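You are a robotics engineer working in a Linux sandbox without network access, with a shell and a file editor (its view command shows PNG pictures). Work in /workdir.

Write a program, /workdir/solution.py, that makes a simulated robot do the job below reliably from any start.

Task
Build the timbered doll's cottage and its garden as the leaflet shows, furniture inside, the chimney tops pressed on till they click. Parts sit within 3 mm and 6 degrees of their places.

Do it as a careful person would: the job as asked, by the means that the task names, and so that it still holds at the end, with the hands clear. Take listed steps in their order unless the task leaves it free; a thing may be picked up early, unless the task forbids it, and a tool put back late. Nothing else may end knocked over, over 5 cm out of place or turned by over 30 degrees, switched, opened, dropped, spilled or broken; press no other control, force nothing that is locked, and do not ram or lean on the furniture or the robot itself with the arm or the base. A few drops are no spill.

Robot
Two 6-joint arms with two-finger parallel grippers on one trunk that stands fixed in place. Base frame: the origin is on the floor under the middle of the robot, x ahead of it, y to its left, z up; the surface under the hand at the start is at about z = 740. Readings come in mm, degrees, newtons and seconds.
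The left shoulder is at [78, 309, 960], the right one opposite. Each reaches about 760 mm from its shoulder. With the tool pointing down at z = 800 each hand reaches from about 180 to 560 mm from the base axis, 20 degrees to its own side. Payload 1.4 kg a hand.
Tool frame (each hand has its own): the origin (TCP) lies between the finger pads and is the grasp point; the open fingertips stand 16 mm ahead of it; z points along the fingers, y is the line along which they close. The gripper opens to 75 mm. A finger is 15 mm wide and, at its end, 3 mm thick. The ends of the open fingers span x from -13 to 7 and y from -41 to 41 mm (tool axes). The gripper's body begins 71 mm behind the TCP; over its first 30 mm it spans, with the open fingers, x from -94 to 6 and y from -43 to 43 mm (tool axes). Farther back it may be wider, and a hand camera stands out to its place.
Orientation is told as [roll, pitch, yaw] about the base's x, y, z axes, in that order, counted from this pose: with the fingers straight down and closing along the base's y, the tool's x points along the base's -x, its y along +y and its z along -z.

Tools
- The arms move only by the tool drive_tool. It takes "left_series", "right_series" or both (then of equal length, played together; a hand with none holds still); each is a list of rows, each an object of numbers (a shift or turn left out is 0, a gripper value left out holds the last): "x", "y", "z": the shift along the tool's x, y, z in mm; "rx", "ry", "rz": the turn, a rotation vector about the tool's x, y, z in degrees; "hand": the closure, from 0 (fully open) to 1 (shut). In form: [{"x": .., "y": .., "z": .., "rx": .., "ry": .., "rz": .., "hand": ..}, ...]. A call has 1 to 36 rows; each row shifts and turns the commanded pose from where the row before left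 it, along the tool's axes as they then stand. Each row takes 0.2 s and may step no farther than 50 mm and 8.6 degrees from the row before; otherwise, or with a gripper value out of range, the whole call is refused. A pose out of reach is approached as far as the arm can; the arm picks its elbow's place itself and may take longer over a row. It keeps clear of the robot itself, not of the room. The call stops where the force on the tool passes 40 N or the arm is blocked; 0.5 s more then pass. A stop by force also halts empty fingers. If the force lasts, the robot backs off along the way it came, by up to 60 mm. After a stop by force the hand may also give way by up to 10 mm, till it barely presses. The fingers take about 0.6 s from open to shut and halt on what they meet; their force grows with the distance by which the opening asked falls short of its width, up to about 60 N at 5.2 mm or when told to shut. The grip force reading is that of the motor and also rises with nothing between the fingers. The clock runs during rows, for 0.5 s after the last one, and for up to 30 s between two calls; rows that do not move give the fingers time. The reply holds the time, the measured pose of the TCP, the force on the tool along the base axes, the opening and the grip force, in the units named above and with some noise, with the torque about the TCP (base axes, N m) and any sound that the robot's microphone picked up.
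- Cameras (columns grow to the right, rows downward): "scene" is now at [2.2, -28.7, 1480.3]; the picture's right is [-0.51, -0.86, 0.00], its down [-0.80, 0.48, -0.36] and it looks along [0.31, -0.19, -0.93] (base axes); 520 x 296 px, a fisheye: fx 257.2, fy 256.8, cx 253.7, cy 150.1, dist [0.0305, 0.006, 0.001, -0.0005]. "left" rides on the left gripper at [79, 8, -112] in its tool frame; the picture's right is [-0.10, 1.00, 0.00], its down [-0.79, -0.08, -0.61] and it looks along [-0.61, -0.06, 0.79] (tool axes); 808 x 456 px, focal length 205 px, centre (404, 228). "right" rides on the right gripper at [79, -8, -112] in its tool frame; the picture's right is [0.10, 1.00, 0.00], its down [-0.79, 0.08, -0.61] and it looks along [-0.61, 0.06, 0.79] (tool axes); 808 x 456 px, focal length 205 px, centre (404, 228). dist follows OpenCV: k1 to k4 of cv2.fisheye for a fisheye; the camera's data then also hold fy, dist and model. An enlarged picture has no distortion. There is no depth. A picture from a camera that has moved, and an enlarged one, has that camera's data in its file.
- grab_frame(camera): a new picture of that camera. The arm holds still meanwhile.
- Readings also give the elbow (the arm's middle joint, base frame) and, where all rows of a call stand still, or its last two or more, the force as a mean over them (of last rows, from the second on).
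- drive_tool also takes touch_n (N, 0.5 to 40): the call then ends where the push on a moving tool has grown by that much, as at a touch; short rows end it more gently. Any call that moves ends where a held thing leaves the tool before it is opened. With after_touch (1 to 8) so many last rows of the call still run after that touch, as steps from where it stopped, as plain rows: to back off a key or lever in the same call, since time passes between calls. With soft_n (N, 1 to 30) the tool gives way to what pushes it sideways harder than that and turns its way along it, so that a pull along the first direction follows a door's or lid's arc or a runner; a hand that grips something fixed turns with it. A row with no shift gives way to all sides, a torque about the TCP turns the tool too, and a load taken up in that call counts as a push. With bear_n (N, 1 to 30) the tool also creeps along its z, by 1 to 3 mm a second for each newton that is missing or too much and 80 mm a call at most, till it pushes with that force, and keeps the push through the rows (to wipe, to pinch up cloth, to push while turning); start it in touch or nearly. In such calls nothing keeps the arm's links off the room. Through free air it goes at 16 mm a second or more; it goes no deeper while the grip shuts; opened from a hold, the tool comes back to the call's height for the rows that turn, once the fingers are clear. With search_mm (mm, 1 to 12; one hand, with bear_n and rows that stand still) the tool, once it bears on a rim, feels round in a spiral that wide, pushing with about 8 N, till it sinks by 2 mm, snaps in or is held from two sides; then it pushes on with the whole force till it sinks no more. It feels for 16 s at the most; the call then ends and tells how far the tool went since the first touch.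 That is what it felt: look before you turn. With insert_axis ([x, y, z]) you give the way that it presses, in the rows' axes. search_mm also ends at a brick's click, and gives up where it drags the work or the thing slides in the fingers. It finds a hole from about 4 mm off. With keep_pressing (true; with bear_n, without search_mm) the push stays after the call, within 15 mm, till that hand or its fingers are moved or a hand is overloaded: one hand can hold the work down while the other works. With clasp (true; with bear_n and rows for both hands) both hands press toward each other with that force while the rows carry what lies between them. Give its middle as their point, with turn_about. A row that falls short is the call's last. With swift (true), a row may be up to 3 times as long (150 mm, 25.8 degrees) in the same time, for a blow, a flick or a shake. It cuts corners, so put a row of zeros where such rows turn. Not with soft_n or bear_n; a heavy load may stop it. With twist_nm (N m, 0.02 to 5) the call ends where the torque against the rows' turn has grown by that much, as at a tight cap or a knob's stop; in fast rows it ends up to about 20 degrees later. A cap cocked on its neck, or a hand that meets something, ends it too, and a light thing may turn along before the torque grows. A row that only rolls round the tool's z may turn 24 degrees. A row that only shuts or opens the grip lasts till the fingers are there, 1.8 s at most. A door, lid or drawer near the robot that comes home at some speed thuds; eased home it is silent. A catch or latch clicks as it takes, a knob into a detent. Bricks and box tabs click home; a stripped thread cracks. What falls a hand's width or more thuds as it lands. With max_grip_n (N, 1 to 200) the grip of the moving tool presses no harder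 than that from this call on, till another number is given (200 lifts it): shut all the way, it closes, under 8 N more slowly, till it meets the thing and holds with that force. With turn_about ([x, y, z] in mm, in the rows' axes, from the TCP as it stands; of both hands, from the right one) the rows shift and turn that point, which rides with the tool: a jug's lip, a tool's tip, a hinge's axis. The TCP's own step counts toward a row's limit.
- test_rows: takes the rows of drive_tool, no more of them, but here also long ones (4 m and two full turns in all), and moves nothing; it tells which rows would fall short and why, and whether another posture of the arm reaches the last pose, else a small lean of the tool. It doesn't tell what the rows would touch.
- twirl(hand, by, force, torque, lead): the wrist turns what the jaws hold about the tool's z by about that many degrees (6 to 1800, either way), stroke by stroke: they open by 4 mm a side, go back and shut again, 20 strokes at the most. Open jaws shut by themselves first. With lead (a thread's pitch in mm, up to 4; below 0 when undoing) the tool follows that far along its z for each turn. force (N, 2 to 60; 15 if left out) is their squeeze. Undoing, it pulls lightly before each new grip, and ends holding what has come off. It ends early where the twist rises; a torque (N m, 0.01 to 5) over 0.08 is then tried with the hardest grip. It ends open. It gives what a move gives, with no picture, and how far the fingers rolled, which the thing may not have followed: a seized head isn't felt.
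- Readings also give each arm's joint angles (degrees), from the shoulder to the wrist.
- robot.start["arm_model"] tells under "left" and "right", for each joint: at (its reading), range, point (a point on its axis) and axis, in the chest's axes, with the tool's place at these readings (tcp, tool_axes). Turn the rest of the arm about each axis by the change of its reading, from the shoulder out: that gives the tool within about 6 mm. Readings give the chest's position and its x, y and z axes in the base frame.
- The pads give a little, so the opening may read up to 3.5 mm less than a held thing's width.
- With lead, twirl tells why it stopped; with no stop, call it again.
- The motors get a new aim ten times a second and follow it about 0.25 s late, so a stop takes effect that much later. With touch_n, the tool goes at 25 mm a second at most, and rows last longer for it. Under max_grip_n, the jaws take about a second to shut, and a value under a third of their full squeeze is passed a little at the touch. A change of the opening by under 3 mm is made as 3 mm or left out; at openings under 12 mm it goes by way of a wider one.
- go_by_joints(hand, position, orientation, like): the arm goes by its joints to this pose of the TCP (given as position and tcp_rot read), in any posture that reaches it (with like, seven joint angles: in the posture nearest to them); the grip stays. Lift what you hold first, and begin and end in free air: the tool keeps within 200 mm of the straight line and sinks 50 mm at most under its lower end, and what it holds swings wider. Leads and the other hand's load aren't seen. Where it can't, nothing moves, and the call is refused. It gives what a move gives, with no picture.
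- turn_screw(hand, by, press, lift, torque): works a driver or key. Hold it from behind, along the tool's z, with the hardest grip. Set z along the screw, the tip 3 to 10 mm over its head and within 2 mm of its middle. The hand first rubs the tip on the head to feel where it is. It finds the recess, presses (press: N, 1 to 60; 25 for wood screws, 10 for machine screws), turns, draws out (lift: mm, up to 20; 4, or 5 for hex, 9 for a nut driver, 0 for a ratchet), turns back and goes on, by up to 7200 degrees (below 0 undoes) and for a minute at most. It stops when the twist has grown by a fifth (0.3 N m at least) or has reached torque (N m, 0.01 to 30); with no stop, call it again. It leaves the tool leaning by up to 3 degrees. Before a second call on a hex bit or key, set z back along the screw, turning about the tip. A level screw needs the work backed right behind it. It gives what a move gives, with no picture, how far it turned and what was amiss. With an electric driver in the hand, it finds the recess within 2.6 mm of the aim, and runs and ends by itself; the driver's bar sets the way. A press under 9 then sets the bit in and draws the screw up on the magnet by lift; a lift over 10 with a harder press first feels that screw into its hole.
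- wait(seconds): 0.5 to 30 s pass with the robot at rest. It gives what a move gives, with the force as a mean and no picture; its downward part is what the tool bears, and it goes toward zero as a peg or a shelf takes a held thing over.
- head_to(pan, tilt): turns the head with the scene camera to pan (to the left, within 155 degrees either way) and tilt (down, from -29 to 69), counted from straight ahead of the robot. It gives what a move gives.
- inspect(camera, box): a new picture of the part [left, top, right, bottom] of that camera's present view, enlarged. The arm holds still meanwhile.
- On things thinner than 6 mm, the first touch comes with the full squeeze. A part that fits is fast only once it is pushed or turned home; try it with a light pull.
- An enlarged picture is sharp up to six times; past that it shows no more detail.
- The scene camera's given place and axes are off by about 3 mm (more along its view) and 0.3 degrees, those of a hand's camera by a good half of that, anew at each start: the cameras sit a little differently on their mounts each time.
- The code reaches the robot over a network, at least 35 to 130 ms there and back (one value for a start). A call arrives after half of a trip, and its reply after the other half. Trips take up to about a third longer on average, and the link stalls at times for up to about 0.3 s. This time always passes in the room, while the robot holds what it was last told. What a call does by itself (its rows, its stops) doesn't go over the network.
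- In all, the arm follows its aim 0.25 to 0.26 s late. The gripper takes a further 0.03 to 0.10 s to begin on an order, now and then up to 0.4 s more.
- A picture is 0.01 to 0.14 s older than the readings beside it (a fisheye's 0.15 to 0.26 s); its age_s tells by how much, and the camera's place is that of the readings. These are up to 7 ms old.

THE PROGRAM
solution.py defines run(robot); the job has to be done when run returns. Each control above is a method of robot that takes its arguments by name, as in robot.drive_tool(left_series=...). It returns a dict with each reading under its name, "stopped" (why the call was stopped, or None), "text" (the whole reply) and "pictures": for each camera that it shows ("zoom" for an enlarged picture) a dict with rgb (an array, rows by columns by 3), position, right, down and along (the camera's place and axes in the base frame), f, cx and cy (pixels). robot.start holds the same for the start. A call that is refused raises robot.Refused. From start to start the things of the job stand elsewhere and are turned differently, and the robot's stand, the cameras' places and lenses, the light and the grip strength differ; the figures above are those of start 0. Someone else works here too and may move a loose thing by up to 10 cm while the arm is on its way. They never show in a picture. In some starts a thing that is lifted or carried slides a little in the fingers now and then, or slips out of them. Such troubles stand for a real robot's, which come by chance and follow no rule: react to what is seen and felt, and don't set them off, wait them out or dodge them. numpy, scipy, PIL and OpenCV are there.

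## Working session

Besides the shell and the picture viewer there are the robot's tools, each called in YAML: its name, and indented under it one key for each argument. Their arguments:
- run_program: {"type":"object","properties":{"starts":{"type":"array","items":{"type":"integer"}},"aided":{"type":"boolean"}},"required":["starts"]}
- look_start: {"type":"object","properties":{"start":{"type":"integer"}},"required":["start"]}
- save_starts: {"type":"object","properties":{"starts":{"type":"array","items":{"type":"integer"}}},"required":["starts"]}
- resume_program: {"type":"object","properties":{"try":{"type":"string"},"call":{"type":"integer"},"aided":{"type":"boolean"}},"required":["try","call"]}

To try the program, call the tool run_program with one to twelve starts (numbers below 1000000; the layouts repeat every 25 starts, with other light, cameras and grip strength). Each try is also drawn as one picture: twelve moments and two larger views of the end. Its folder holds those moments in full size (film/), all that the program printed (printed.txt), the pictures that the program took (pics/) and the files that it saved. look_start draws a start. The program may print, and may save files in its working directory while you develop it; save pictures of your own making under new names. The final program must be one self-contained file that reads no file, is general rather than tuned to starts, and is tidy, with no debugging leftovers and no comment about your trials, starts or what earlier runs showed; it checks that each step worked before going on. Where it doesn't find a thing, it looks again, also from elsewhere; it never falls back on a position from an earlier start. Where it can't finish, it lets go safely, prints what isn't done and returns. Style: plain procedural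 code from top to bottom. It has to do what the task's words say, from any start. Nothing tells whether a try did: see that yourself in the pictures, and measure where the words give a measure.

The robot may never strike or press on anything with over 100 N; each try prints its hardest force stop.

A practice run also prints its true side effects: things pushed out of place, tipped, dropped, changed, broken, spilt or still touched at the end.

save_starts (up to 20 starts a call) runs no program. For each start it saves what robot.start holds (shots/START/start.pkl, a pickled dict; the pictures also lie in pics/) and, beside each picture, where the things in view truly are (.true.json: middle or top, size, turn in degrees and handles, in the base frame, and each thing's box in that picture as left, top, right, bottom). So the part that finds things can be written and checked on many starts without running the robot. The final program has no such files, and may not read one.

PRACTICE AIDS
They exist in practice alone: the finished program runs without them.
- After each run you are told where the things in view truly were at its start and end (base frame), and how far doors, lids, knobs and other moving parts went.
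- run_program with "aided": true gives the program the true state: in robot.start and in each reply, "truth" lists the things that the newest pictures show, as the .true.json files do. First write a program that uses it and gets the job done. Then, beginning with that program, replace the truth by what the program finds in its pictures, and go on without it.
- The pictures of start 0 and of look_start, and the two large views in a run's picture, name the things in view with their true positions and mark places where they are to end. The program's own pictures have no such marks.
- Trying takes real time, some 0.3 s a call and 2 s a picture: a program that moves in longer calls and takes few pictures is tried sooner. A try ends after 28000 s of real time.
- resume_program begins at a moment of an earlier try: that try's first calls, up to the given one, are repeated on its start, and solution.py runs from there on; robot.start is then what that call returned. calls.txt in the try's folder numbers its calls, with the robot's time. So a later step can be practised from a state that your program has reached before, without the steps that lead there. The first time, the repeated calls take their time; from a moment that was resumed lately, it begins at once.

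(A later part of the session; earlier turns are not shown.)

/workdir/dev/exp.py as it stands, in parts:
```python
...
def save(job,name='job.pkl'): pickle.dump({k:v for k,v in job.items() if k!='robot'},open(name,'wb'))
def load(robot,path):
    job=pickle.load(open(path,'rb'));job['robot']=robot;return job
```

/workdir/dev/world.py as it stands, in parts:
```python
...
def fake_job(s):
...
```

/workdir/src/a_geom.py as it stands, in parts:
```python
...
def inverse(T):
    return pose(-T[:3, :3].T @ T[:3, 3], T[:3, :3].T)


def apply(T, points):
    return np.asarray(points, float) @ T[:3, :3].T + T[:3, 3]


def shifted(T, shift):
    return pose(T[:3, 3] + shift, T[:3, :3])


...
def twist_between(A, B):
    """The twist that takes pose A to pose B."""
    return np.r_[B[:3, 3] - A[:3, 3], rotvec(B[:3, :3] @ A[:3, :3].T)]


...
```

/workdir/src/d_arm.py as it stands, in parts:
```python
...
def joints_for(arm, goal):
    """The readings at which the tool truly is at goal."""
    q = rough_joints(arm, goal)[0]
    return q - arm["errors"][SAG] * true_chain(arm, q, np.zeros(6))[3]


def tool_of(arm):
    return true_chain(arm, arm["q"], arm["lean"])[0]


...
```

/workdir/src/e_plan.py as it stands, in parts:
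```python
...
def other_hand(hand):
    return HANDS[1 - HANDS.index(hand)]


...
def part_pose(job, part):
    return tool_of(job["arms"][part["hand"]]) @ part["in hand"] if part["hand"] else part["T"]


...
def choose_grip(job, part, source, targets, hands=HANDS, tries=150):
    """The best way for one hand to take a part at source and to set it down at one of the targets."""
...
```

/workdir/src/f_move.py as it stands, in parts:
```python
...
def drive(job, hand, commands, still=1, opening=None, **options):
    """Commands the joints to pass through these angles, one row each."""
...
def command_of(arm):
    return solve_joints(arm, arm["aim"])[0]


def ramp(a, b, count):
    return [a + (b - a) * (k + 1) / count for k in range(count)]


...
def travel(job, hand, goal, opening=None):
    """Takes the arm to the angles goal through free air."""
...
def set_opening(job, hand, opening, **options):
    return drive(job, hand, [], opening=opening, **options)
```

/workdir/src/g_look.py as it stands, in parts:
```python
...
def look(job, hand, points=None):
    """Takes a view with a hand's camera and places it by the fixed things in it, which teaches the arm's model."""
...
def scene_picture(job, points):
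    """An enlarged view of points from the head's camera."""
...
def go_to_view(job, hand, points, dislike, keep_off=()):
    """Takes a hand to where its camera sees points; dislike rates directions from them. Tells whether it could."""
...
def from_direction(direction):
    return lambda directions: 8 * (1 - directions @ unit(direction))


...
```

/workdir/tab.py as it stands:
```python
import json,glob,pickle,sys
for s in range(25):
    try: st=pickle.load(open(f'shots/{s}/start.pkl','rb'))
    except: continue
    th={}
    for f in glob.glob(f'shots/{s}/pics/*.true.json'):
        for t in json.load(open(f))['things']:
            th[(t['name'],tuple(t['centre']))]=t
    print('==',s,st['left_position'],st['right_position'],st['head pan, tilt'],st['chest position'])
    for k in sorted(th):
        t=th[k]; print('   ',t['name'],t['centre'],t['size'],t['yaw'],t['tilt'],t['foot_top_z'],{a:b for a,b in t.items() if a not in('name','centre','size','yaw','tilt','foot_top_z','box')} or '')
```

```bash
cd /workdir; cat src/e_plan.py src/f_move.py src/g_look.py; cat dev/lib.py dev/world.py dev/mont.py
```

```text
# ---------------------------------------------------------------------------
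# Planning: clearances, paths and grips
# ---------------------------------------------------------------------------

TRAVEL_ROOM = 14.0  # what a travelling arm keeps clear, as it trails its command
LEVERS = np.radians([700, 700, 480, 300, 230, 170.0])  # millimetres per degree of each joint, at the most


def other_hand(hand):
    return HANDS[1 - HANDS.index(hand)]


def link_poses(T, points, axes):
    ends = [points[1], points[2], points[3], apply(T, WRIST)]
    along = [unit(b - a) for a, b in zip(ends, ends[1:])]
    return [pose(a, np.column_stack([np.cross(axes[2], z), axes[2], z])) for a, z in zip(ends, along)]


def finger_poses(T, width):
    return [T @ pose((0, side * max(width, 0) / 2, 0)) for side in (-1, 1)]


def arm_bodies(arm, q=None):
    T, P, A, _ = true_chain(arm, arm["q"] if q is None else q, arm["lean"])
    return ([(PALM_MASK, T)] + list(zip(FINGER_MASKS, finger_poses(T, arm["width"])))
            + list(zip(LINK_MASKS, link_poses(T, P, A))))


def part_pose(job, part):
    return tool_of(job["arms"][part["hand"]]) @ part["in hand"] if part["hand"] else part["T"]


def part_bodies(job, without=()):
    return [(KINDS[part["kind"]]["shape"], part_pose(job, part)) for part in job["parts"]
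            if (part["hand"] or part["T"] is not None) and not any(part is other for other in without)]


def obstacles(bodies):
    """The planes and bounding boxes of all solids of bodies, in the kit's frame."""
    planes, low, high = [], [], []
    for form, T in bodies:
        planes.append(form["planes"] @ inverse(T))
        middle, half = apply(T, (form["low"] + form["high"]) / 2), (form["high"] - form["low"]) / 2 @ np.abs(T[:3, :3].T)
        low.append(middle - half)
        high.append(middle + half)
    return np.concatenate(planes), np.concatenate(low), np.concatenate(high)


def surroundings(job, hand, without=(), other_arm=True):
    """What an arm and its load have to keep clear of."""
    arm = job["arms"][hand]
    return obstacles(FIXED + [(ROOM, np.eye(4)), (TRUNK, arm["kit"])] + part_bodies(job, [arm["held"], *without])
                     + arm_bodies(job["arms"][other_hand(hand)]) * other_arm)


def clearance(around, points, limit):
    """The least distance from points to the obstacles, up to limit; negative inside of them."""
    planes, low, high = around
    near = np.flatnonzero((low < points.max(0) + limit).all(1) & (high > points.min(0) - limit).all(1))
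    apart = 0.0
    for k in range(3):
        apart = apart + np.maximum(np.maximum(low[near, k] - points[:, k, None], points[:, k, None] - high[near, k]), 0) ** 2
    i, j = np.nonzero(apart < limit ** 2)
    if not len(i):
        return limit
    distance = (np.einsum("ijk,ik->ij", planes[near[j], :, :3], points[i]) + planes[near[j], :, 3]).max(1)
    return min(limit, np.where(apart[i, j] > 0, np.maximum(distance, np.sqrt(apart[i, j])), distance).min())


def finger_points(T, width):
    points = FINGER_SKIN + [0, width / 2, 0]
    return apply(T, np.r_[points, points * [1, -1, 1]])


def arm_clearance(arm, around, q, width, limit, load=None):
    """How clear the arm is at the angles q; its palm and links are given some room of their own."""
    T, P, A, _ = true_chain(arm, q, np.zeros(6))
    least = clearance(around, finger_points(T, width), limit)
    if load is not None:
        least = clearance(around, apply(T, load), max(least, 0.1)) if least > 0 else least
    for points in [apply(T, PALM_SKIN)] + [apply(L, link) for L, link in zip(link_poses(T, P, A), LINK_SKINS)]:
        if least > 0:
            least = min(least, clearance(around, points, least + 5) - 5)
    return least


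def load_of(arm):
    part = arm["held"]
    return apply(part["in hand"], KINDS[part["kind"]]["skin"]) if part else None


def way_is_clear(room_at, a, b):
    """Walks from the angles a to b in steps that the clearance found allows."""
    length, done = np.linalg.norm((b - a) * LEVERS) + 1e-6, 0.0
    while done < 1:
        room = room_at(a + (b - a) * done)
        if room < 0:
            return False
        done += (room + 7) / length
    return True


def plan_path(job, hand, goal):
    """Joint angles to pass on the way to goal, or None."""
    arm, around = job["arms"][hand], surroundings(job, hand)
    start, load = arm["q"], load_of(arm)
    ends = [min(TRAVEL_ROOM, arm_clearance(arm, around, q, arm["width"], TRAVEL_ROOM, load) - 1) for q in (start, goal)]

    def room_at(q):
        needed = min(end + 0.25 * np.linalg.norm((q - at) * LEVERS) for end, at in zip(ends, (start, goal)))
        return arm_clearance(arm, around, q, arm["width"], 36, load) - min(needed, TRAVEL_ROOM)

    if ends[1] < 0:
        return None
    if way_is_clear(room_at, start, goal):
        return [goal]
    low, high = arm["range"][:, 0] + 8, arm["range"][:, 1] - 8
    low[2], low[4], high[4] = STRAIGHT_ELBOW + 8, 20, 160
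    trees = [[(start, [])], [(goal, [])]]
    for attempt in range(400):
        mine, theirs = trees[attempt % 2], trees[1 - attempt % 2]
        q, trail = mine[job["dice"].integers(len(mine))]
        lift = np.array([0, -1.0, 0.3, 0.7, 0, 0]) * job["dice"].uniform(4, 30)
        new = np.clip(q + lift + job["dice"].normal(0, min(2 + attempt / 4, 22), 6), low, high)
        if room_at(new) < 0 or not way_is_clear(room_at, q, new):
            continue
        mine.append((new, trail + [q]))
        for there, rest in sorted(theirs, key=lambda node: np.linalg.norm((node[0] - new) * LEVERS))[:2]:
            if way_is_clear(room_at, new, there):
                path = trail + [q, new, there] + rest[::-1]
                return (path[::-1] if attempt % 2 else path)[1:]
    return None


def grips_of(kind):
    """All ways to take a kind of part: the tool's poses in its frame, the widths and the costs."""
    if "grips" in kind:
        return kind["grips"]
    inside, grips = obstacles([(kind["shape"], np.eye(4))]), []
    heights, rears = np.array(FINGER)[::-1, :2].T
    for axis, bounds in kind["faces"]:
        normal, width = np.eye(3)[axis], np.ptp(bounds[axis])
        ticks = [[b.mean()] if k == axis else np.arange(b[0] + 0.75, b[1], 1.5) for k, b in enumerate(bounds)]
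        face = np.stack(np.meshgrid(*ticks), -1).reshape(-1, 3)
        surface = face + normal * (width / 2 - 0.2)
        face = face[(surface @ inside[0][..., :3].transpose(0, 2, 1) + inside[0][:, None, :, 3]).max(2).min(0) < 0.8]
        pitch = np.clip(np.ptp(bounds, axis=1) / 8, 3, 12)
        cell = np.round((face - bounds.mean(1)) / pitch)
        for spot in np.unique(cell, axis=0) * pitch + bounds.mean(1):
            for angle in range(0, 360, 12):
                for side in (1, -1):
                    z = turn(normal, angle) @ np.roll(normal, 1)
                    R = np.column_stack([np.cross(side * normal, z), side * normal, z])
                    G = pose(spot - 10 * z, R)
                    x, _, depth = ((face - G[:3, 3]) @ R).T
                    pad = face[(depth < 15) & (depth > -15) & (x < FINGER_FRONT - 1) & (x > np.interp(depth, heights, rears) + 1)]
                    if len(pad) < (10 if kind["turns"] else 5) or depth.min() < -40:
                        continue
                    span = np.linalg.norm(pad.std(0))
                    lever = np.linalg.norm((pad.mean(0) - kind["middle"])[:2])
                    grips.append((G, width, (4.5 / span) ** 2 + lever / 18 + max(0, -depth.min() - 5) / 40))
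    kind["grips"] = dict(zip(("G", "width", "cost"), (np.array(column) for column in zip(*grips))))
    return kind["grips"]


def variants(kind, T):
    """The poses that put a part where T does."""
    return np.array([T @ flat_pose(0, 0, 0, angle) for angle in kind["turns"] or range(0, 360, 15)])


def stance_costs(arm, tools):
    """What speaks against tool poses, before obstacles are looked at in full."""
    cost = np.maximum(rough_joints(arm, tools)[1], rough_joints(arm, pose((0, 0, 45)) @ tools)[1])
    corners = np.array([[x, y, z, 1] for y in (-1, 1) for x, y, z in
                        ((6, 4 * y, 16), (-5, 4 * y, 16), (-94, 40 * y, -58), (100, 22 * y, -104), (-44, 45 * y, -200))])
    lowest = (tools[..., 2, :] @ corners.T).min(-1)
    tilt = np.degrees(np.arccos(np.clip(-tools[..., 2, 2], -1, 1)))
    return np.where(lowest > TABLE_Z, cost + (tilt / 50) ** 2 + 8 * tools[..., 2, 1] ** 2, np.inf)


def stance_room(arm, around, T, width, heights=(0, 10, 25, 45)):
    """The clearance of the arm while its tool comes straight down to T."""
    least = 6.0
    for height in heights:
        if least > 0.8:
            least = arm_clearance(arm, around, rough_joints(arm, shifted(T, height * Z))[0], width, least)
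    return least


def room_cost(room):
    return ((6 - room) / 3) ** 2 if room > 0.8 else np.inf


def choose_grip(job, part, source, targets, hands=HANDS, tries=150):
    """The best way for one hand to take a part at source and to set it down at one of the targets."""
    kind = KINDS[part["kind"]]
    grips, options, arounds = grips_of(kind), [], {}
    itself = obstacles([(kind["shape"], np.eye(4))])
    picks, places = variants(kind, source), np.concatenate([variants(kind, T) for T in targets])
    for hand in hands:
        arm = job["arms"][hand]
        pick, place = (stance_costs(arm, poses[None] @ grips["G"][:, None]) for poses in (picks, places))
        total = grips["cost"] + pick.min(1) + place.min(1)
        options += [(total[g], hand, g, pick[g], place[g]) for g in np.flatnonzero(np.isfinite(total))]
        arounds[hand] = surroundings(job, hand, [part], other_arm=False)
    best = {"cost": np.inf}
    for bound, hand, g, pick, place in sorted(options, key=lambda option: option[0]):
        G, width, arm = grips["G"][g], grips["width"][g], job["arms"][hand]
        if bound > best["cost"] or tries < 0 and best["cost"] < np.inf:
            break
        if min(clearance(itself, finger_points(G, width + 2), 1) + 1, clearance(itself, apply(G, PALM_SKIN), 8) - 6) < 1.1:
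            continue
        tries -= 1
        option = {"cost": grips["cost"][g], "hand": hand, "G": G, "width": width}
        for name, poses, costs, opening in (("place", places, place, width + 5), ("pick", picks, pick, width + 12)):
            found = (np.inf, None)
            for k in np.argsort(costs)[:6]:
                if costs[k] < found[0]:
                    cost = costs[k] + room_cost(stance_room(arm, arounds[hand], poses[k] @ G, opening))
                    found = (cost, poses[k]) if cost < found[0] else found
            option["cost"] += found[0]
            option[name] = found[1]
            if option["cost"] >= best["cost"]:
                break
        best = option if option["cost"] < best["cost"] else best
    return best if best["cost"] < np.inf else None


# ---------------------------------------------------------------------------
# Moving
# ---------------------------------------------------------------------------

FRICTION = np.array([0.3, 0.8, 0.6, 0.5, 0.4, 0.35])  # degrees by which a joint lags its command
FULL_OPENING = 75.0


class Mishap(Exception):
    """A step did not go as planned and has to be thought over."""


def note_reply(job, reply):
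    for hand, arm in job["arms"].items():
        note_joints(arm, read_joints(arm, reply))
        arm["width"], arm["force"] = reply[hand + "_gripper_width"], np.array(reply[hand + "_force"])
    job["reply"] = reply


def send_rows(job, hand, rows, **options):
    arm = job["arms"][hand]
    for first in range(0, len(rows), 36):
        reply = job["robot"].drive_tool(**{hand + "_series": rows[first:first + 36]}, **options)
        note_reply(job, reply)
        if reply["stopped"]:
            arm["aim"] = chain(arm, arm["q"])[0]
            break
    return reply


def drive(job, hand, commands, still=1, opening=None, **options):
    """Commands the joints to pass through these angles, one row each."""
    arm = job["arms"][hand]
    poses = [chain(arm, q)[0] for q in commands]
    rows = rows_through(arm["aim"], poses) + [{"x": 0.0} for _ in range(still)]
    if opening is not None:
        rows[0]["hand"] = float(np.clip(1 - opening / FULL_OPENING, 0, 1))
    arm["aim"] = poses[-1] if poses else arm["aim"]
    return send_rows(job, hand, rows, **options)


def command_of(arm):
    return solve_joints(arm, arm["aim"])[0]


def ramp(a, b, count):
    return [a + (b - a) * (k + 1) / count for k in range(count)]


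def eased(a, b, pace):
    """Joint angles from a to b that start and end gently, at most pace millimetres apart."""
    count = int(1.5 * max(np.linalg.norm((b - a) * LEVERS) / pace, np.abs(b - a).max() / 8)) + 1
    return [a + (b - a) * (3 - 2 * s) * s * s for s in np.arange(1, count + 1) / count]


def travel(job, hand, goal, opening=None):
    """Takes the arm to the angles goal through free air."""
    arm = job["arms"][hand]
    path = plan_path(job, hand, goal)
    if path is None:
        raise Mishap(f"no clear way for the {hand} arm")
    path = [command_of(arm)] + [q + arm["droop"] for q in path]
    commands = [q for a, b in zip(path, path[1:]) for q in eased(a, b, 45 if arm["held"] else 70)]
    if drive(job, hand, commands, opening=opening)["stopped"]:
        raise Mishap(f"the {hand} arm was stopped: {job['reply']['stopped']}")


def set_opening(job, hand, opening, **options):
    return drive(job, hand, [], opening=opening, **options)


# ---------------------------------------------------------------------------
# Looking
# ---------------------------------------------------------------------------

def scenery(job, without=()):
    """All that is known to be there; the fixed bodies come first."""
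    return FIXED + part_bodies(job, without) + [body for arm in job["arms"].values() for body in arm_bodies(arm)]


def set_gain(view, bodies):
    """Estimates the picture's brightness and colour cast from the known bodies in it."""
    pixels = np.mgrid[5:view["size"][0]:18, 5:view["size"][1]:18].reshape(2, -1).T.astype(float)
    _, colour, which = cast(bodies, view["T"][:3, 3], rays(view, pixels))
    known = (which >= 0) & (colour[:, 0] > 0)
    if known.sum() > 20:
        view["gain"] = np.median(sample(view, pixels[known]) / colour[known], axis=0).clip(0.15, 4)


def zoom_box(pixels, size, least):
    """A box of the picture around pixels, shaped like least and no smaller."""
    pixels = np.clip(pixels, 0, size)
    half = np.minimum(np.array(least) / 2 * max(1.0, (np.ptp(pixels, axis=0) / least).max()), size / 2)
    middle = np.clip((pixels.min(0) + pixels.max(0)) / 2, half, size - half)
    return [int(v) for v in np.r_[middle - half, middle + half]]


def hand_picture(job, hand, points=None):
    """A view from a hand's camera, enlarged around points if there are any, as the arm's model places it."""
    arm = job["arms"][hand]
    T = camera_model(arm, arm["q"], arm["errors"])[0]
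    if points is None:
        return make_view(job["robot"].grab_frame(camera=hand)["pictures"][hand], T)
    wide = dict(arm["lens"], T=T)
    box = zoom_box(project(wide, points)[0], wide["size"], wide["size"] / 6)
    return make_view(job["robot"].inspect(camera=hand, box=box)["pictures"]["zoom"], T)


def look(job, hand, points=None):
    """Takes a view with a hand's camera and places it by the fixed things in it, which teaches the arm's model."""
    arm, view, bodies = job["arms"][hand], hand_picture(job, hand, points), scenery(job)
    H = camera_model(arm, arm["q"], arm["errors"])[1]
    cov = H @ arm["doubt"] @ H.T + MODEL_NOISE
    set_gain(view, bodies)
    blur = view["f"] * (np.sqrt(np.trace(cov[:3, :3])) / 250 + np.sqrt(np.trace(cov[3:, 3:])))
    search = int(min(40, 2 * blur)) if blur > 5 else 0
    loose = cov + spread(3, 1)
    T, sure, found = fit([view], bodies, range(len(FIXED)), view["T"], loose, True, (8, 5, 3, 2)[not search:], search)
    view["found"] = found
    if found > 0.5:
        learn_arm(arm, arm["q"], T, sure + MODEL_NOISE)
        view["T"] = nudged(T, sure @ np.linalg.solve(sure + cov, twist_between(T, view["T"])))
        set_gain(view, bodies)
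    return view


def fisheye_pixels(picture, points):
    local = apply(inverse(camera_pose(picture)), points)
    radius = np.hypot(local[..., 0], local[..., 1]) + 1e-9
    angle = np.arctan2(radius, local[..., 2])
    bent = angle * (1 + sum(k * angle ** (2 * n + 2) for n, k in enumerate(picture["dist"])))
    return [picture["cx"], picture["cy"]] + local[..., :2] * (bent / radius)[..., None] * [picture["f"], picture["fy"]]


def scene_picture(job, points):
    """An enlarged view of points from the head's camera."""
    wide = job["overview"]
    pixels = fisheye_pixels(wide, apply(job["kit"] @ inverse(job["eye"]), points))
    box = zoom_box(pixels, np.array(np.shape(wide["rgb"])[1::-1]), (86, 86))
    picture = job["robot"].inspect(camera="scene", box=box)["pictures"]["zoom"]
    view = make_view(picture, job["eye"] @ inverse(job["kit"]) @ camera_pose(picture))
    set_gain(view, scenery(job))
    return view


def box_corners(low, high):
    return np.array([(x, y, z) for x in (low[0], high[0]) for y in (low[1], high[1]) for z in (low[2], high[2])], float)


def find_kit(job):
    """Finds the lawn, and by it the kit's frame."""
    robot = job["robot"]
    note_reply(job, robot.head_to(pan=0, tilt=60))
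    job["overview"] = wide = robot.grab_frame(camera="scene")["pictures"]["scene"]
    grid = np.stack(np.meshgrid(np.arange(150, 900, 3.0), np.arange(-500, 500, 3.0), [762.0], indexing="ij"), -1)[:, :, 0]
    plan = cv2.remap(np.asarray(wide["rgb"], np.float32), fisheye_pixels(wide, grid).astype(np.float32), None, cv2.INTER_LINEAR)
    green = np.log(plan[..., 1] + 10) - np.log(plan[..., [0, 2]] + 10).mean(-1)
    lawn = (green > np.median(green) + 0.2).astype(np.float32)
    score = 2 * cv2.boxFilter(lawn, -1, (83, 57), normalize=False) - cv2.boxFilter(lawn, -1, (95, 69), normalize=False)
    job["kit"] = pose(grid[np.unravel_index(score.argmax(), score.shape)] + [28, 0, -LAWN_Z])
    view = scene_picture(job, box_corners((-200, -180, 0), (70, 180, 70)))
    T, _, found = fit([view], FIXED, range(len(FIXED)), view["T"], spread(15, 1.5), True, (8, 5, 3, 2), 20)
    job["kit"] = job["kit"] @ view["T"] @ inverse(T)
    for arm in job["arms"].values():
        arm["kit"] = inverse(job["kit"])
    return found > 0.5


def view_candidates(arm, target):
    """Tool poses from which the hand's camera sees target above its fingers, and the camera's places."""
    azimuth, elevation, distance, roll = (a.ravel() for a in np.meshgrid(
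        np.arange(0, 360, 15), (25, 40, 55, 70, 85), (170, 230, 300, 380), np.arange(0, 360, 30)))
    frames = Rotation.from_euler("ZYZ", np.c_[azimuth, 90 + elevation, roll], degrees=True).as_matrix()
    places = target - frames[:, :, 2] * distance[:, None]
    tools = []
    for raised in (-14, -30):
        cameras = np.tile(np.eye(4), (len(frames), 1, 1))
        cameras[:, :3, :3], cameras[:, :3, 3] = frames @ turn(X, raised), places
        tools.append(cameras @ inverse(mount_of(arm)))
    return np.concatenate(tools), np.tile(places, (2, 1))


def go_to_view(job, hand, points, dislike, keep_off=()):
    """Takes a hand to where its camera sees points; dislike rates directions from them. Tells whether it could."""
    arm, target = job["arms"][hand], points.mean(0)
    tools, places = view_candidates(arm, target)
    q, cost = rough_joints(arm, tools)
    away = np.linalg.norm(places - target, axis=1)
    cost = cost + dislike(unit(places - target)) + (away / 300) ** 2 + np.linalg.norm((q - arm["q"]) * LEVERS, axis=1) / 900
    cost[(tools[:, 2, 3] < 40) | (away < 1.3 * np.ptp(points, axis=0).max())] = np.inf
    around = tuple(np.concatenate(pair) for pair in zip(surroundings(job, hand), obstacles(FIXED[:1] + list(keep_off))))
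    others = FIXED + part_bodies(job) + arm_bodies(job["arms"][other_hand(hand)]) + [(TRUNK, arm["kit"])]
    options = []
    for k in np.argsort(cost)[:400]:
        if cost[k] == np.inf or options and cost[k] > min(options)[0] or len(options) > 40:
            break
        if arm_clearance(arm, around, q[k], arm["width"], 30, load_of(arm)) >= 25:
            hidden = (1 - cast(others, places[k], points - places[k])[0]) * away[k] > 3
            options.append((cost[k] + 5 * hidden.mean(), k))
    for _, k in sorted(options)[:3]:
        if plan_path(job, hand, q[k]) is not None:
            travel(job, hand, q[k])
            return True
    return False


def from_direction(direction):
    return lambda directions: 8 * (1 - directions @ unit(direction))


def calibrate_mount(job, hand):
    """Finds how the camera sits on the hand, from the open fingers in its picture."""
    arm = job["arms"][hand]
    fingers = list(zip(FINGER_SHAPES, finger_poses(np.eye(4), arm["width"])))
    view = hand_picture(job, hand, apply(tool_of(arm), box_corners((-10, -50, -25), (10, 50, 22))))
    view["T"] = arm["mount"]
    T, _, found = fit([view], fingers + [(PALM_MASK, np.eye(4))], (0, 1), arm["mount"], spread(2, 0.02), True, (12, 8, 5, 3), 20)
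    if found > 0.4:
        arm["mount"] = T
        arm["doubt"][MOUNT, MOUNT] = spread(0.3, 0.17)
    return view, found


def calibrate_arm(job, hand):
    """Looks at the cottage's base from several sides, till the arm's model foretells what is seen."""
    side = 1 if hand == "left" else -1
    base = box_corners((-110, -125, LAWN_Z), (55, 125, LAWN_Z + 5))
    for direction in ((-0.5, 0.3, 1), (-1, 0.2, 0.8), (-0.3, 1, 0.8), (-0.7, -0.3, 1), (-0.7, 0.7, 0.6), (0, 0.3, 1)):
        if go_to_view(job, hand, base, from_direction(np.multiply(direction, (1, side, 1))), job["unsure"]):
            view = look(job, hand)
            view = look(job, hand, base)
            print(hand, round(view["found"], 2), job["arms"][hand]["errors"][OFFSET])
import glob,pickle,sys,time,os
for _f in sorted(glob.glob('/workdir/src/[a-y]_*.py')): exec(compile(open(_f).read(),_f,'exec'))
np.set_printoptions(precision=2,suppress=True,linewidth=160)
def render(view,bodies,step=1):
    w,h=view['size'];g=np.mgrid[0:h:step,0:w:step];px=np.c_[g[1].ravel(),g[0].ravel()].astype(float)
    out=np.concatenate([cast(bodies,view['T'][:3,3],rays(view,px[i:i+20000]))[1] for i in range(0,len(px),20000)])
    return out.reshape(g.shape[1:]+(3,))
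def bgr(im,gamma=1): return np.ascontiguousarray((255*(np.clip(im,0,255)/255.)**gamma).astype(np.uint8)[...,::-1])
def overlay(view,bodies,wanted=None,scale=2,gamma=.75,crop=None):
    im=cv2.resize(bgr(view['image'],gamma),None,fx=scale,fy=scale,interpolation=cv2.INTER_CUBIC)
    e=visible_edges(view,bodies,range(len(bodies)) if wanted is None else wanted,pitch=2,most=4000)
    if len(e['at']):
        px=project(view,edge_points(e,bodies))[0]
        off,q=edge_matches(view,e,px,3);r,w=pick_matches(off,q,np.zeros(len(px)),1.)
        for p,ww in zip(px,w):
            cv2.circle(im,tuple(int(v) for v in ((p+.5)*scale-.5)*16),12,(255,255,0) if ww>.1 else (255,0,255),-1,cv2.LINE_AA,4)
    if crop is not None:
        c=(project(view,np.array(crop[0],float))[0]*scale).astype(int);r=crop[1]
        im=cv2.getRectSubPix(im,(2*r,2*r),(float(c[0]),float(c[1])))
    return im
from mont import mont
def ortho(views,z,x0,x1,y0,y1,s=2.,grid=50):
    xs=np.arange(x1,x0,-1/s);ys=np.arange(y1,y0,-1/s)
    G=np.stack(np.broadcast_arrays(xs[:,None],ys[None,:],z),-1);out=np.zeros(G.shape,np.float32);best=np.zeros(G.shape[:2])
    for v in views:
        px,d=project(v,G);m=np.minimum(px,v['size']-1-px).min(-1);im=cv2.remap(v['image'],px.astype(np.float32),None,cv2.INTER_LINEAR)
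        k=(m>best)&(d>0);out[k]=im[k];best[k]=m[k]
    im=bgr(out,.8)
    if grid:
        for x in range(int(x0//grid+1)*grid,int(x1),grid): cv2.putText(im,str(x),(0,int((x1-x)*s)+4),0,.4,(255,0,0));cv2.line(im,(35,int((x1-x)*s)),(45,int((x1-x)*s)),(255,0,0))
        for y in range(int(y0//grid+1)*grid,int(y1),grid): cv2.putText(im,str(y),(int((y1-y)*s)-10,10),0,.4,(255,0,0));cv2.line(im,(int((y1-y)*s),14),(int((y1-y)*s),24),(255,0,0))
        for x in range(int(x0//grid+1)*grid,int(x1),grid):
            for y in range(int(y0//grid+1)*grid,int(y1),grid): cv2.drawMarker(im,(int((y1-y)*s),int((x1-x)*s)),(255,0,0),0,5)
    return im
def planeview(view,T,a,b,c,val,ra,rb,s=6.,grid=10,gamma=.6):
    """rectify on plane coord c=val of frame T; image right = axis a, image up = axis b"""
    u=np.arange(ra[0],ra[1],1/s);w=np.arange(rb[1],rb[0],-1/s);G=np.zeros((len(w),len(u),3));G[...,a]=u[None];G[...,b]=w[:,None];G[...,c]=val
    px=project(view,apply(T,G))[0];im=bgr(cv2.remap(view['image'],px.astype(np.float32),None,cv2.INTER_CUBIC),gamma)
    for x in range(int(ra[0]//grid+1)*grid,int(ra[1]),grid):
        cv2.putText(im,str(x),(int((x-ra[0])*s)-8,10),0,.35,(255,0,0))
        for y in range(int(rb[0]//grid+1)*grid,int(rb[1]),grid):
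            cv2.drawMarker(im,(int((x-ra[0])*s),int((rb[1]-y)*s)),(0,0,255),0,4);cv2.putText(im,str(y),(0,int((rb[1]-y)*s)+4),0,.35,(255,0,0))
    return im
from lib import *
import json
OFF=pickle.load(open('/workdir/dev/OFF.pkl','rb'))
NAMES={'stair flight':'stair','brick fireplace':'fireplace','loft floor':'loft','attic cot':'cot','slate roof':'roof','chimney stack':'chimney'}
def truth(s):
    th={}
    for f in glob.glob(f'/workdir/shots/{s}/pics/*.true.json'):
        for t in json.load(open(f))['things']: th[t['name']]=t
    return th
def fake_job(s):
    st=pickle.load(open(f'/workdir/shots/{s}/start.pkl','rb'));K=OFF[s]
    job={'arms':{h:make_arm(st,h) for h in HANDS},'dice':np.random.default_rng(0),'parts':[]}
    for a in job['arms'].values(): a['kit']=pose(-K)
    hold=list(HOLDERS);th=truth(s)
    for k,goal,depth in STEPS:
        p={'kind':k,'goal':goal,'depth':depth,'T':None,'hand':None}
        for h in hold:
            if h[0]==k: p['T']=flat_pose(h[1],h[2]);hold.remove(h);break
        for n,kk in NAMES.items():
            if kk==k and n in th:
                t=th[n];c=np.array(t['centre'])-K;p['T']=flat_pose(c[0],c[1],0 if t['foot_top_z'][0]>745 or t['tilt'] else -9,t['yaw']+(90 if k!='fireplace' else 90))
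        job['parts'].append(p)
    return job
import sys,cv2,numpy as np
def mont(ims,cols,out,scale=1):
    ims=[cv2.imread(i) if isinstance(i,str) else i for i in ims]
    if scale!=1: ims=[cv2.resize(i,None,fx=scale,fy=scale,interpolation=cv2.INTER_AREA if scale<1 else cv2.INTER_CUBIC) for i in ims]
    h=max(i.shape[0] for i in ims);w=max(i.shape[1] for i in ims)
    rows=(len(ims)+cols-1)//cols
    M=np.zeros((rows*h,cols*w,3),np.uint8)
    for k,i in enumerate(ims):
        if i.ndim==2: i=np.dstack([i]*3)
        M[k//cols*h:k//cols*h+i.shape[0],k%cols*w:k%cols*w+i.shape[1]]=i
    cv2.imwrite(out,M)
if __name__=='__main__':
    mont(sys.argv[4:],int(sys.argv[2]),sys.argv[1],float(sys.argv[3]))
```

View /workdir/start0/pics/000_scene.png

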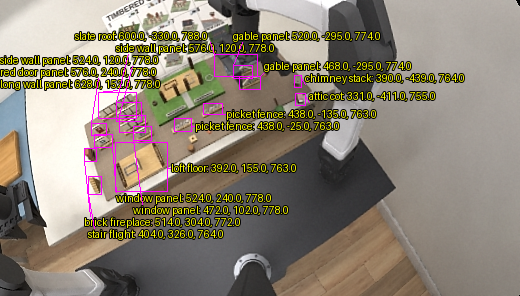

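```bash
cd /workdir; ls runs runs/012_start5 runs/012_start5/film v; cat runs/012_start5/printed.txt | tail -30; tail -20 runs/012_start5/calls.txt; ls runs/012_start5/pics | tail -5; python3 tab.py | head -40
```

```text
runs:
002_start1
003_start1
004_start1
005_start1
006_start0
006_start2
006_start8
007_start5
008_start5
009_start5
010_start5
011_start5
012_start0
012_start10
012_start3
012_start5

runs/012_start5:
calls.txt
film
film.png
fingers.pkl
job.pkl
pics
printed.txt
solution.py

runs/012_start5/film:
00_0s.png
01_6s.png
02_20s.png
03_29s.png
04_35s.png
05_46s.png
06_54s.png
07_72s.png
08_78s.png
09_84s.png
10_97s.png
11_97s.png

v:
a.png
b.png
b1.png
b2.png
s0.png
s2.png
s8.png
kit True [447.42 -74.38 746.07]
mount 0.4962962962962963 [ 1.49  0.61 -0.29]
left 0.91 [-0.24  0.22  0.11  0.38  1.99 -0.68]
left 0.91 [ 0.04  0.15  0.23  0.35  1.66 -0.21]
left 0.89 [ 0.08  0.11  0.28  0.26  1.66 -0.28]
left 0.91 [ 0.05  0.48  0.72 -0.23  1.64 -0.36]
left 0.93 [ 0.13  0.39  0.72 -0.04  1.69 -0.33]
left 0.83 [ 0.1   0.56  0.96 -0.36  1.66 -0.36]
mount 0.6074074074074074 [-0.61  0.58 -0.48]
right 0.86 [0.33 1.38 0.24 0.89 0.85 0.93]
right 0.89 [ 0.44 -0.58  0.65  2.5   0.9   1.19]
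right 0.89 [ 0.02 -0.77  1.15  2.38  1.36  0.36]
right 0.92 [ 0.07  0.41 -0.29  3.24  1.11  0.29]
right 0.93 [ 0.19  0.39 -0.37  3.29  1.09  0.31]
right 0.8 [ 0.24  0.25 -0.47  3.12  1.06  0.3 ]
51.23271608352661
39 58.6 s inspect
40 62.5 s drive_tool
41 62.6 s grab_frame
42 63.0 s inspect
43 66.7 s drive_tool
44 66.9 s grab_frame
45 67.2 s inspect
46 71.6 s drive_tool
47 71.7 s grab_frame
48 72.0 s inspect
49 78.3 s drive_tool
50 78.4 s grab_frame
51 78.7 s inspect
52 84.0 s drive_tool
53 84.0 s grab_frame
54 84.4 s inspect
55 89.4 s drive_tool
56 89.5 s grab_frame
57 89.8 s inspect
58 97.3 s drive_tool
065_zoom.png
068_right.json
068_right.png
069_zoom.json
069_zoom.png
== 0 [278.3, 443.6, 967.6] [345.0, -237.0, 969.6] [-30.8, 68.6] [0.1, -0.1, 960.0]
    attic cot [331.0, -411.0, 755.0] [36.0, 20.0, 17.0] -20.0 20 [740.0, 770.0] 
    brick fireplace [514.0, 304.0, 772.0] [16.0, 36.0, 46.0] -99.0 0 [749.0, 795.0] 
    chimney stack [390.0, -439.0, 764.0] [34.0, 22.0, 31.0] 139.0 0 [749.0, 780.0] 
    gable panel [468.0, -295.0, 774.0] [82.0, 4.0, 48.0] -90.0 0 [749.0, 798.0] 
    gable panel [520.0, -295.0, 774.0] [82.0, 4.0, 48.0] -90.0 0 [749.0, 798.0] 
    loft floor [392.0, 155.0, 763.0] [156.0, 96.0, 29.0] -90.0 0 [749.0, 778.0] 
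    long wall panel [628.0, 152.0, 778.0] [134.0, 4.0, 58.0] -90.0 0 [749.0, 806.0] 
    picket fence [438.0, -135.0, 763.0] [62.0, 4.0, 29.0] -90.0 0 [749.0, 778.0] 
    picket fence [438.0, -25.0, 763.0] [62.0, 4.0, 29.0] -90.0 0 [749.0, 778.0] 
    red door panel [576.0, 240.0, 778.0] [34.0, 4.0, 58.0] -90.0 0 [749.0, 806.0] 
    side wall panel [524.0, 120.0, 778.0] [74.0, 4.0, 58.0] -90.0 0 [749.0, 806.0] 
    side wall panel [576.0, 120.0, 778.0] [74.0, 4.0, 58.0] -90.0 0 [749.0, 806.0] 
    slate roof [600.0, -330.0, 788.0] [164.0, 114.0, 78.0] -90.0 0 [749.0, 827.0] 
    stair flight [404.0, 326.0, 764.0] [42.0, 18.0, 49.0] 161.0 0 [740.0, 789.0] 
    window panel [472.0, 102.0, 778.0] [44.0, 4.0, 58.0] -90.0 0 [749.0, 806.0] 
    window panel [524.0, 240.0, 778.0] [44.0, 4.0, 58.0] -90.0 0 [749.0, 806.0] 
== 1 [329.0, 223.1, 970.8] [261.1, -84.0, 1002.3] [2.7, 57.6] [-0.1, 0.1, 960.0]
    attic cot [292.0, -301.0, 757.0] [36.0, 20.0, 17.0] 88.0 0 [749.0, 766.0] 
    brick fireplace [540.0, 441.0, 772.0] [16.0, 36.0, 46.0] 38.0 0 [749.0, 795.0] 
    chimney stack [371.0, -84.0, 764.0] [34.0, 22.0, 31.0] -34.0 0 [749.0, 780.0] 
    gable panel [418.0, -145.0, 774.0] [82.0, 4.0, 48.0] -90.0 0 [749.0, 798.0] 
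    gable panel [470.0, -145.0, 774.0] [82.0, 4.0, 48.0] -90.0 0 [749.0, 798.0] 
    loft floor [342.0, 305.0, 763.0] [156.0, 96.0, 29.0] -90.0 0 [749.0, 778.0] 
    long wall panel [578.0, 302.0, 778.0] [134.0, 4.0, 58.0] -90.0 0 [749.0, 806.0] 
    picket fence [388.0, 15.0, 763.0] [62.0, 4.0, 29.0] -90.0 0 [749.0, 778.0] 
    picket fence [388.0, 125.0, 763.0] [62.0, 4.0, 29.0] -90.0 0 [749.0, 778.0] 
    red door panel [526.0, 390.0, 778.0] [34.0, 4.0, 58.0] -90.0 0 [749.0, 806.0] 
    side wall panel [474.0, 270.0, 778.0] [74.0, 4.0, 58.0] -90.0 0 [749.0, 806.0] 
    side wall panel [526.0, 270.0, 778.0] [74.0, 4.0, 58.0] -90.0 0 [749.0, 806.0] 
    slate roof [538.0, -316.0, 783.0] [164.0, 114.0, 78.0] -147.0 5 [740.0, 827.0] 
    stair flight [419.0, 437.0, 773.0] [42.0, 18.0, 49.0] 165.0 0 [749.0, 798.0] 
    window panel [422.0, 252.0, 778.0] [44.0, 4.0, 58.0] -90.0 0 [749.0, 806.0] 
    window panel [474.0, 390.0, 778.0] [44.0, 4.0, 58.0] -90.0 0 [749.0, 806.0] 
== 2 [295.3, 155.5, 969.8] [256.8, -461.6, 1023.9] [4.8, 57.2] [-0.0, 0.1, 959.9]
    attic cot [374.0, -236.0, 757.0] [36.0, 20.0, 17.0] 163.0 0 [749.0, 766.0] 
    brick fireplace [654.0, 246.0, 772.0] [16.0, 36.0, 46.0] -174.0 0 [749.0, 795.0] 
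    chimney stack [349.0, -282.0, 764.0] [34.0, 22.0, 31.0] -93.0 0 [749.0, 780.0] 
    gable panel [468.0, -295.0, 774.0] [82.0, 4.0, 48.0] -90.0 0 [749.0, 798.0] 
    gable panel [520.0, -295.0, 774.0] [82.0, 4.0, 48.0] -90.0 0 [749.0, 798.0] Traceback (most recent call last):
  File "/workdir/tab.py", line 11, in <module>
    t=th[k]; print('   ',t['name'],t['centre'],t['size'],t['yaw'],t['tilt'],t['foot_top_z'],{a:b for a,b in t.items() if a not in('name','centre','size','yaw','tilt','foot_top_z','box')} or '')
             ~~~~~^^^^^^^^^^^^^^^^^^^^^^^^^^^^^^^^^^^^^^^^^^^^^^^^^^^^^^^^^^^^^^^^^^^^^^^^^^^^^^^^^^^^^^^^^^^^^^^^^^^^^^^^^^^^^^^^^^^^^^^^^^^^^^^^^^^^^^^^^^^^^^^^^^^^^^^^^^^^^^^^^^^^^^^^^^^^^^^
BrokenPipeError: [Errno 32] Broken pipe
```

View /workdir/runs/012_start5/film.png

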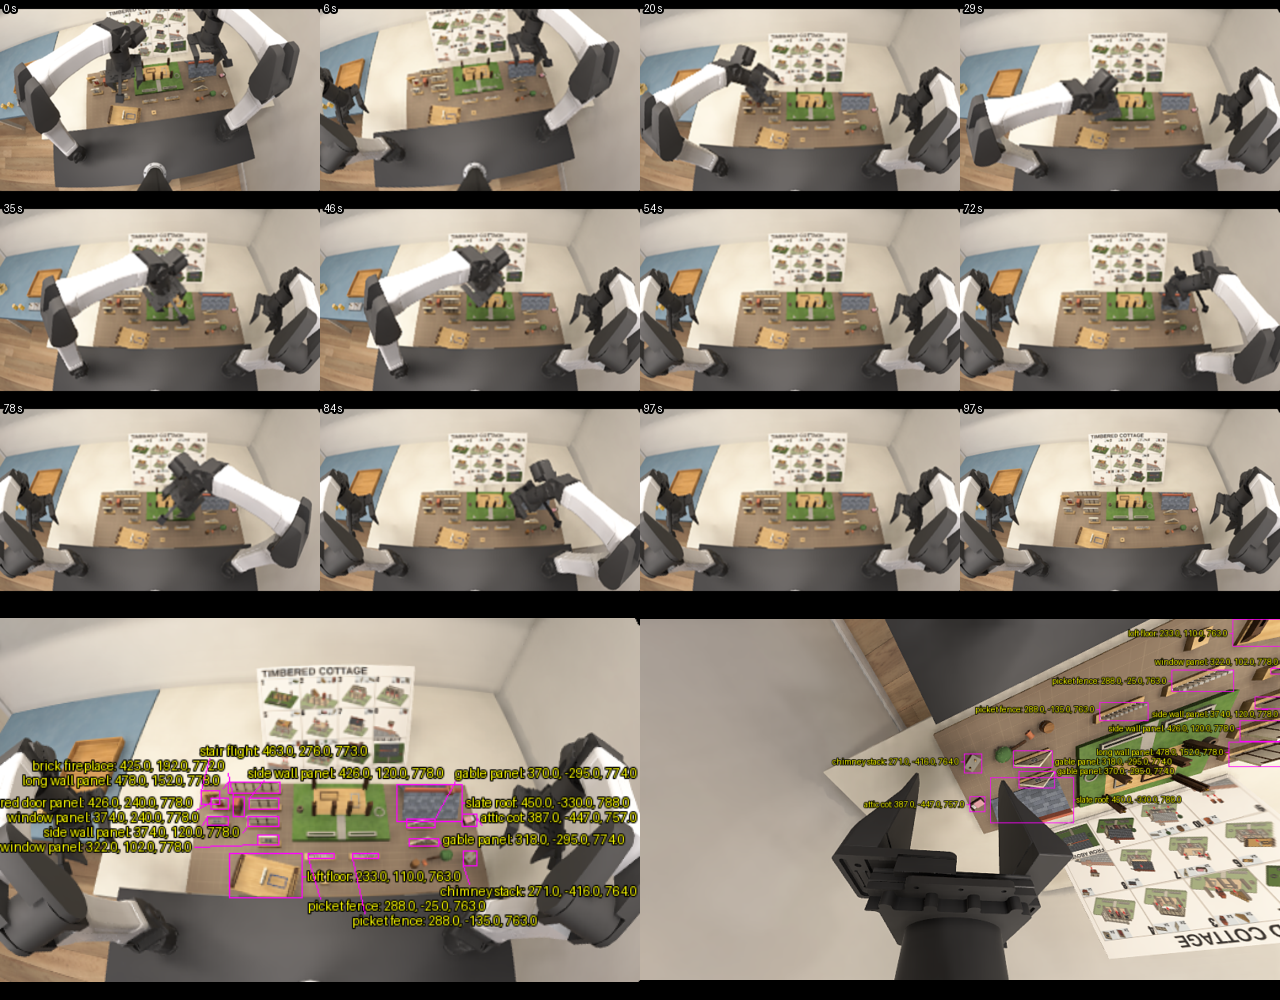

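```bash
cd /workdir; cat >> dev/exp.py <<'EOF'
def with_truth(job,s):
    from world import fake_job
    for p,f in zip(job['parts'],fake_job(s)['parts']):
        if p['T'] is None: p['T']=f['T']
def pname(job,kind,n=0): return [p for p in job['parts'] if p['kind']==kind][n]
def tell(job,h,tag,ref=None):
    a=job['arms'][h];r=job['reply'];T=tool_of(a)
    d=twist_between(ref,T) if ref is not None else np.r_[T[:3,3],0,0,0]
    print(tag,'t=%.1f'%r['clock'],'d',d[:3],np.degrees(d[3:]),'lag',command_of(a)-a['q'],'F',a['force'],'w',a['width'],'g',r[h+'_grasp_force'],r['stopped'] or '')
EOF
cat > solution.py <<'EOF'
import sys; sys.path.insert(0,'/workdir/dev')
from exp import *
def approach(job,h,goal,rise=20,rows=5,bias=np.zeros(6)):
    a=job['arms'][h]
    qs=[joints_for(a,shifted(goal,Z*rise*(1-k/rows))) for k in range(rows+1)]
    s=np.sign(qs[-1]-qs[0]);s[[0,4,5]]=1
    back=np.zeros(6);back[[0,4,5]]=-1.0
    cmds=ramp(command_of(a),qs[0]+back-s*FRICTION,3)+[qs[0]+back*.5]+[q+s*FRICTION+bias+back*max(0,.5-k/4) for k,q in enumerate(qs)]
    drive(job,h,cmds)
    return qs[-1]-a['q']
def run(robot):
    job=load(robot,'/workdir/runs/012_start5/job.pkl');with_truth(job,5)
    p=pname(job,'window',0)
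    o=choose_grip(job,p,p['T'],[p['goal']]);h=o['hand'];a=job['arms'][h]
    print(h,o['G'],o['pick']@o['G'],o['place']@o['G'])
    T=o['pick']@o['G']
    travel(job,h,joints_for(a,shifted(T,45*Z)),opening=20);tell(job,h,'hover',shifted(T,45*Z))
    V=[]
    v=look(job,h,apply(p['T'],KINDS['window']['shape']['points']));V.append(v);print(v['found'])
    bias=np.zeros(6)
    for i in range(6):
        e=approach(job,h,shifted(T,30*Z),bias=bias);bias=bias+e*(1 if i==0 else .5);tell(job,h,'app',shifted(T,30*Z))
    print('bias',bias)
    e=approach(job,h,T,rise=45,rows=10,bias=bias);tell(job,h,'down',T)
    V.append(look(job,h,apply(p['T'],KINDS['window']['shape']['points'])))
    r=set_opening(job,h,0);tell(job,h,'shut',T);print(r['text'])
    p['hand']=h;p['in hand']=inverse(tool_of(a))@o['pick'];a['held']=p;p['option']=o
    V.append(look(job,h,apply(p['T'],KINDS['window']['shape']['points'])))
    T0=tool_of(a)
    qs=[joints_for(a,shifted(T0,Z*k*4)) for k in range(10)];s=np.sign(qs[-1]-qs[0])*(np.abs(qs[-1]-qs[0])>.5)
    drive(job,h,[q+s*FRICTION+bias for q in qs[:3]]);tell(job,h,'up',shifted(T0,8*Z))
    drive(job,h,[q+s*FRICTION+bias for q in qs[3:]]);tell(job,h,'up',shifted(T0,36*Z))
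    G=p['goal'] if gap(o['place'],p['goal'])[1]<1 else o['place']
    Th=shifted(G,66*Z)@inverse(p['in hand'])
    travel(job,h,joints_for(a,shifted(Th,20*Z)));tell(job,h,'over',shifted(Th,20*Z))
    bias=np.zeros(6)
    for i in range(4):
        e=approach(job,h,Th,bias=bias);bias=bias+e*(1 if i==0 else .5);tell(job,h,'app',Th)
    print('bias',bias);a['bias']=bias
    pts=apply(part_pose(job,p),KINDS['window']['shape']['points']);pts=np.r_[pts,pts-[0,0,25]]
    V.append(look(job,h,pts))
    o2=other_hand(h)
    print(go_to_view(job,o2,pts,from_direction((-1,0,.6))))
    V.append(look(job,o2,pts))
    V.append(scene_picture(job,pts))
    pickle.dump(V,open('V.pkl','wb'));save(job)
EOF
```

```text
(no output)
```

resume_program:
  try: "012_start5"
  call: 58

```text
start 5: the program ran to its end; ended at 159 s after 24 calls; force stops 0; side effects: cottage window a is still touched; picture: runs/013_start5/film.png
truly, at the start (base frame, mm): long wall panel middle [478.0, 152.0, 778.0], turned -90.0 degrees; red door panel middle [426.0, 240.0, 778.0], turned -90.0 degrees; side wall panel middle [374.0, 120.0, 778.0], turned -90.0 degrees; window panel middle [374.0, 240.0, 778.0], turned -90.0 degrees; side wall panel middle [426.0, 120.0, 778.0], turned -90.0 degrees; window panel middle [322.0, 102.0, 778.0], turned -90.0 degrees; brick fireplace middle [425.0, 192.0, 772.0], turned -99.0 degrees; stair flight middle [463.0, 276.0, 773.0], turned -37.0 degrees; loft floor middle [233.0, 110.0, 763.0], turned 76.0 degrees; gable panel middle [318.0, -295.0, 774.0], turned -90.0 degrees; gable panel middle [370.0, -295.0, 774.0], turned -90.0 degrees; attic cot middle [387.0, -447.0, 757.0], turned 106.0 degrees; slate roof middle [450.0,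 -330.0, 788.0], turned -90.0 degrees; chimney stack middle [271.0, -416.0, 764.0], turned -54.0 degrees; picket fence middle [288.0, -25.0, 763.0], turned -90.0 degrees; picket fence middle [288.0, -135.0, 763.0], turned -90.0 degrees
truly, at the end (base frame, mm): long wall panel middle [478.0, 152.0, 778.0], turned -90.0 degrees; red door panel middle [426.0, 240.0, 778.0], turned -90.0 degrees; side wall panel middle [374.0, 120.0, 778.0], turned -90.0 degrees; window panel middle [405.0, -123.0, 855.0], turned -89.0 degrees; side wall panel middle [426.0, 120.0, 778.0], turned -90.0 degrees; window panel middle [322.0, 102.0, 778.0], turned -90.0 degrees; brick fireplace middle [425.0, 192.0, 772.0], turned -99.0 degrees; stair flight middle [463.0, 276.0, 773.0], turned -37.0 degrees; loft floor middle [233.0, 110.0, 763.0], turned 76.0 degrees; gable panel middle [318.0, -295.0, 774.0], turned -90.0 degrees; gable panel middle [370.0, -295.0, 774.0], turned -90.0 degrees; attic cot middle [387.0, -447.0, 757.0], turned 106.0 degrees; slate roof middle [450.0, -330.0, 788.0], turned -90.0 degrees; chimney stack middle [271.0, -416.0, 764.0], turned -54.0 degrees; picket fence middle [288.0, -25.0, 763.0], turned -90.0 degrees; picket fence middle [288.0, -135.0, 763.0], turned -90.0 degrees
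5  0.81  0.58] F [-0.2  0.6  1.2] w 20.2 g 0.2 
app t=115.0 d [0.58 0.45 0.7 ] [-0.02 -0.09  0.05] lag [ 0.43  0.65  0.46 -0.56  0.76  0.5 ] F [1.  0.8 0.8] w 20.2 g 0.0 
app t=117.8 d [-0.31  0.76  0.71] [0.11 0.03 0.21] lag [ 0.42  0.81  0.38 -0.61  0.58  0.3 ] F [1.5 0.2 1.9] w 20.2 g 0.0 
app t=120.6 d [ 0.38  0.41 -0.44] [-0.01  0.09 -0.16] lag [ 0.5   0.45  0.6  -0.77  0.71  0.7 ] F [-0.1  0.2  1.3] w 20.2 g 0.0 
bias [ 0.16 -0.21 -0.11 -0.16  0.29  0.2 ]
down t=124.5 d [-0.42  0.6   0.74] [0.11 0.13 0.21] lag [ 0.36  0.72  0.58 -0.86  0.52  0.33] F [-0.1 -0.2  1.4] w 20.2 g 0.1 
shut t=125.8 d [-0.37  0.4   0.25] [0.09 0.06 0.23] lag [ 0.34  0.73  0.47 -0.67  0.52  0.27] F [0.7 0.3 2.3] w 2.9 g 51.7 
clock: 125.8
left_position: [374.0, 243.1, 807.8]
left_tcp_rot: [-0.2, -31.7, -89.2]
left_force: [0.7, 0.3, 2.3]
left_mean force: [0.65, 0.8, 2.09]
left_moment: [-0.06, 0.05, -0.07]
left_gripper_width: 2.9
left_grasp_force: 51.7
left_joint angles: [1.2, 21.6, 0.0, 121.3, 36.1, 58.3, -87.7]
left_elbow: [177.1, 296.9, 1205.1]
right_position: [201.3, -422.6, 979.4]
right_tcp_rot: [-0.3, -0.3, -29.4]
right_force: [1.5, -0.4, 0.7]
right_mean force: [1.05, -0.52, 0.31]
right_moment: [-0.05, -0.02, 0.02]
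right_gripper_width: 74.9
right_grasp_force: 0.1
right_joint angles: [-38.5, -9.4, 0.0, 113.3, 75.8, 90.2, -9.2]
right_elbow: [42.1, -285.9, 1219.9]
left joints allow a turn about the tool's z of: [20.0, -220.0]
chest position: [0.2, -0.1, 960.2]
chest axes: [[1.0, 0.0, 0.0], [0.0, 1.0, 0.0], [0.0, 0.0, 1.0]]
head pan, tilt: [0.0, 59.9]
up t=127.5 d [ 1.26 -0.13  2.17] [-0.06 -0.28 -0.11] lag [ 0.24 -0.77 -0.48  0.05  0.32  0.33] F [ 0.4  0.1 -1.1] w 2.9 g 52.0 
up t=129.7 d [ 2.09 -0.15  2.38] [-0.06 -0.47 -0.13] lag [ 0.24 -0.81 -0.39  0.19  0.31  0.35] F [-1.3 -0.2 -1.2] w 2.9 g 51.9 
over t=140.5 d [0.73 4.58 4.62] [-0.38  0.06 -0.  ] lag [ 0.37  1.22 -1.33  0.18  0.42  0.34] F [-3.3  3.8 -1. ] w 2.9 g 51.6 
app t=143.3 d [-0.3   2.65 -0.82] [-0.02  0.37 -0.05] lag [ 0.42 -0.48 -0.13 -0.34  0.72  0.51] F [ 3.8 -4.1  0.9] w 2.9 g 52.1 
app t=146.1 d [ 2.46 -0.92  7.65] [-0.33 -0.7   0.25] lag [ 0.3  -0.23  0.95 -0.97  0.3   0.37] F [ 2.4 -1.5  0.5] w 2.9 g 51.7 
app t=148.9 d [0.29 0.32 2.04] [-0.01 -0.08 -0.02] lag [ 0.41 -0.27  0.75 -0.97  0.55  0.52] F [ 2.7 -1.6  1.3] w 2.9 g 51.7 
app t=151.8 d [-0.39  1.18 -2.24] [0.17 0.11 0.14] lag [ 0.39 -0.21 -0.05 -0.41  0.48  0.37] F [ 3.7 -2.9  0.8] w 2.9 g 52.0 
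bias [ 0.09  0.55 -0.35 -0.11  0.1   0.08]
True
```

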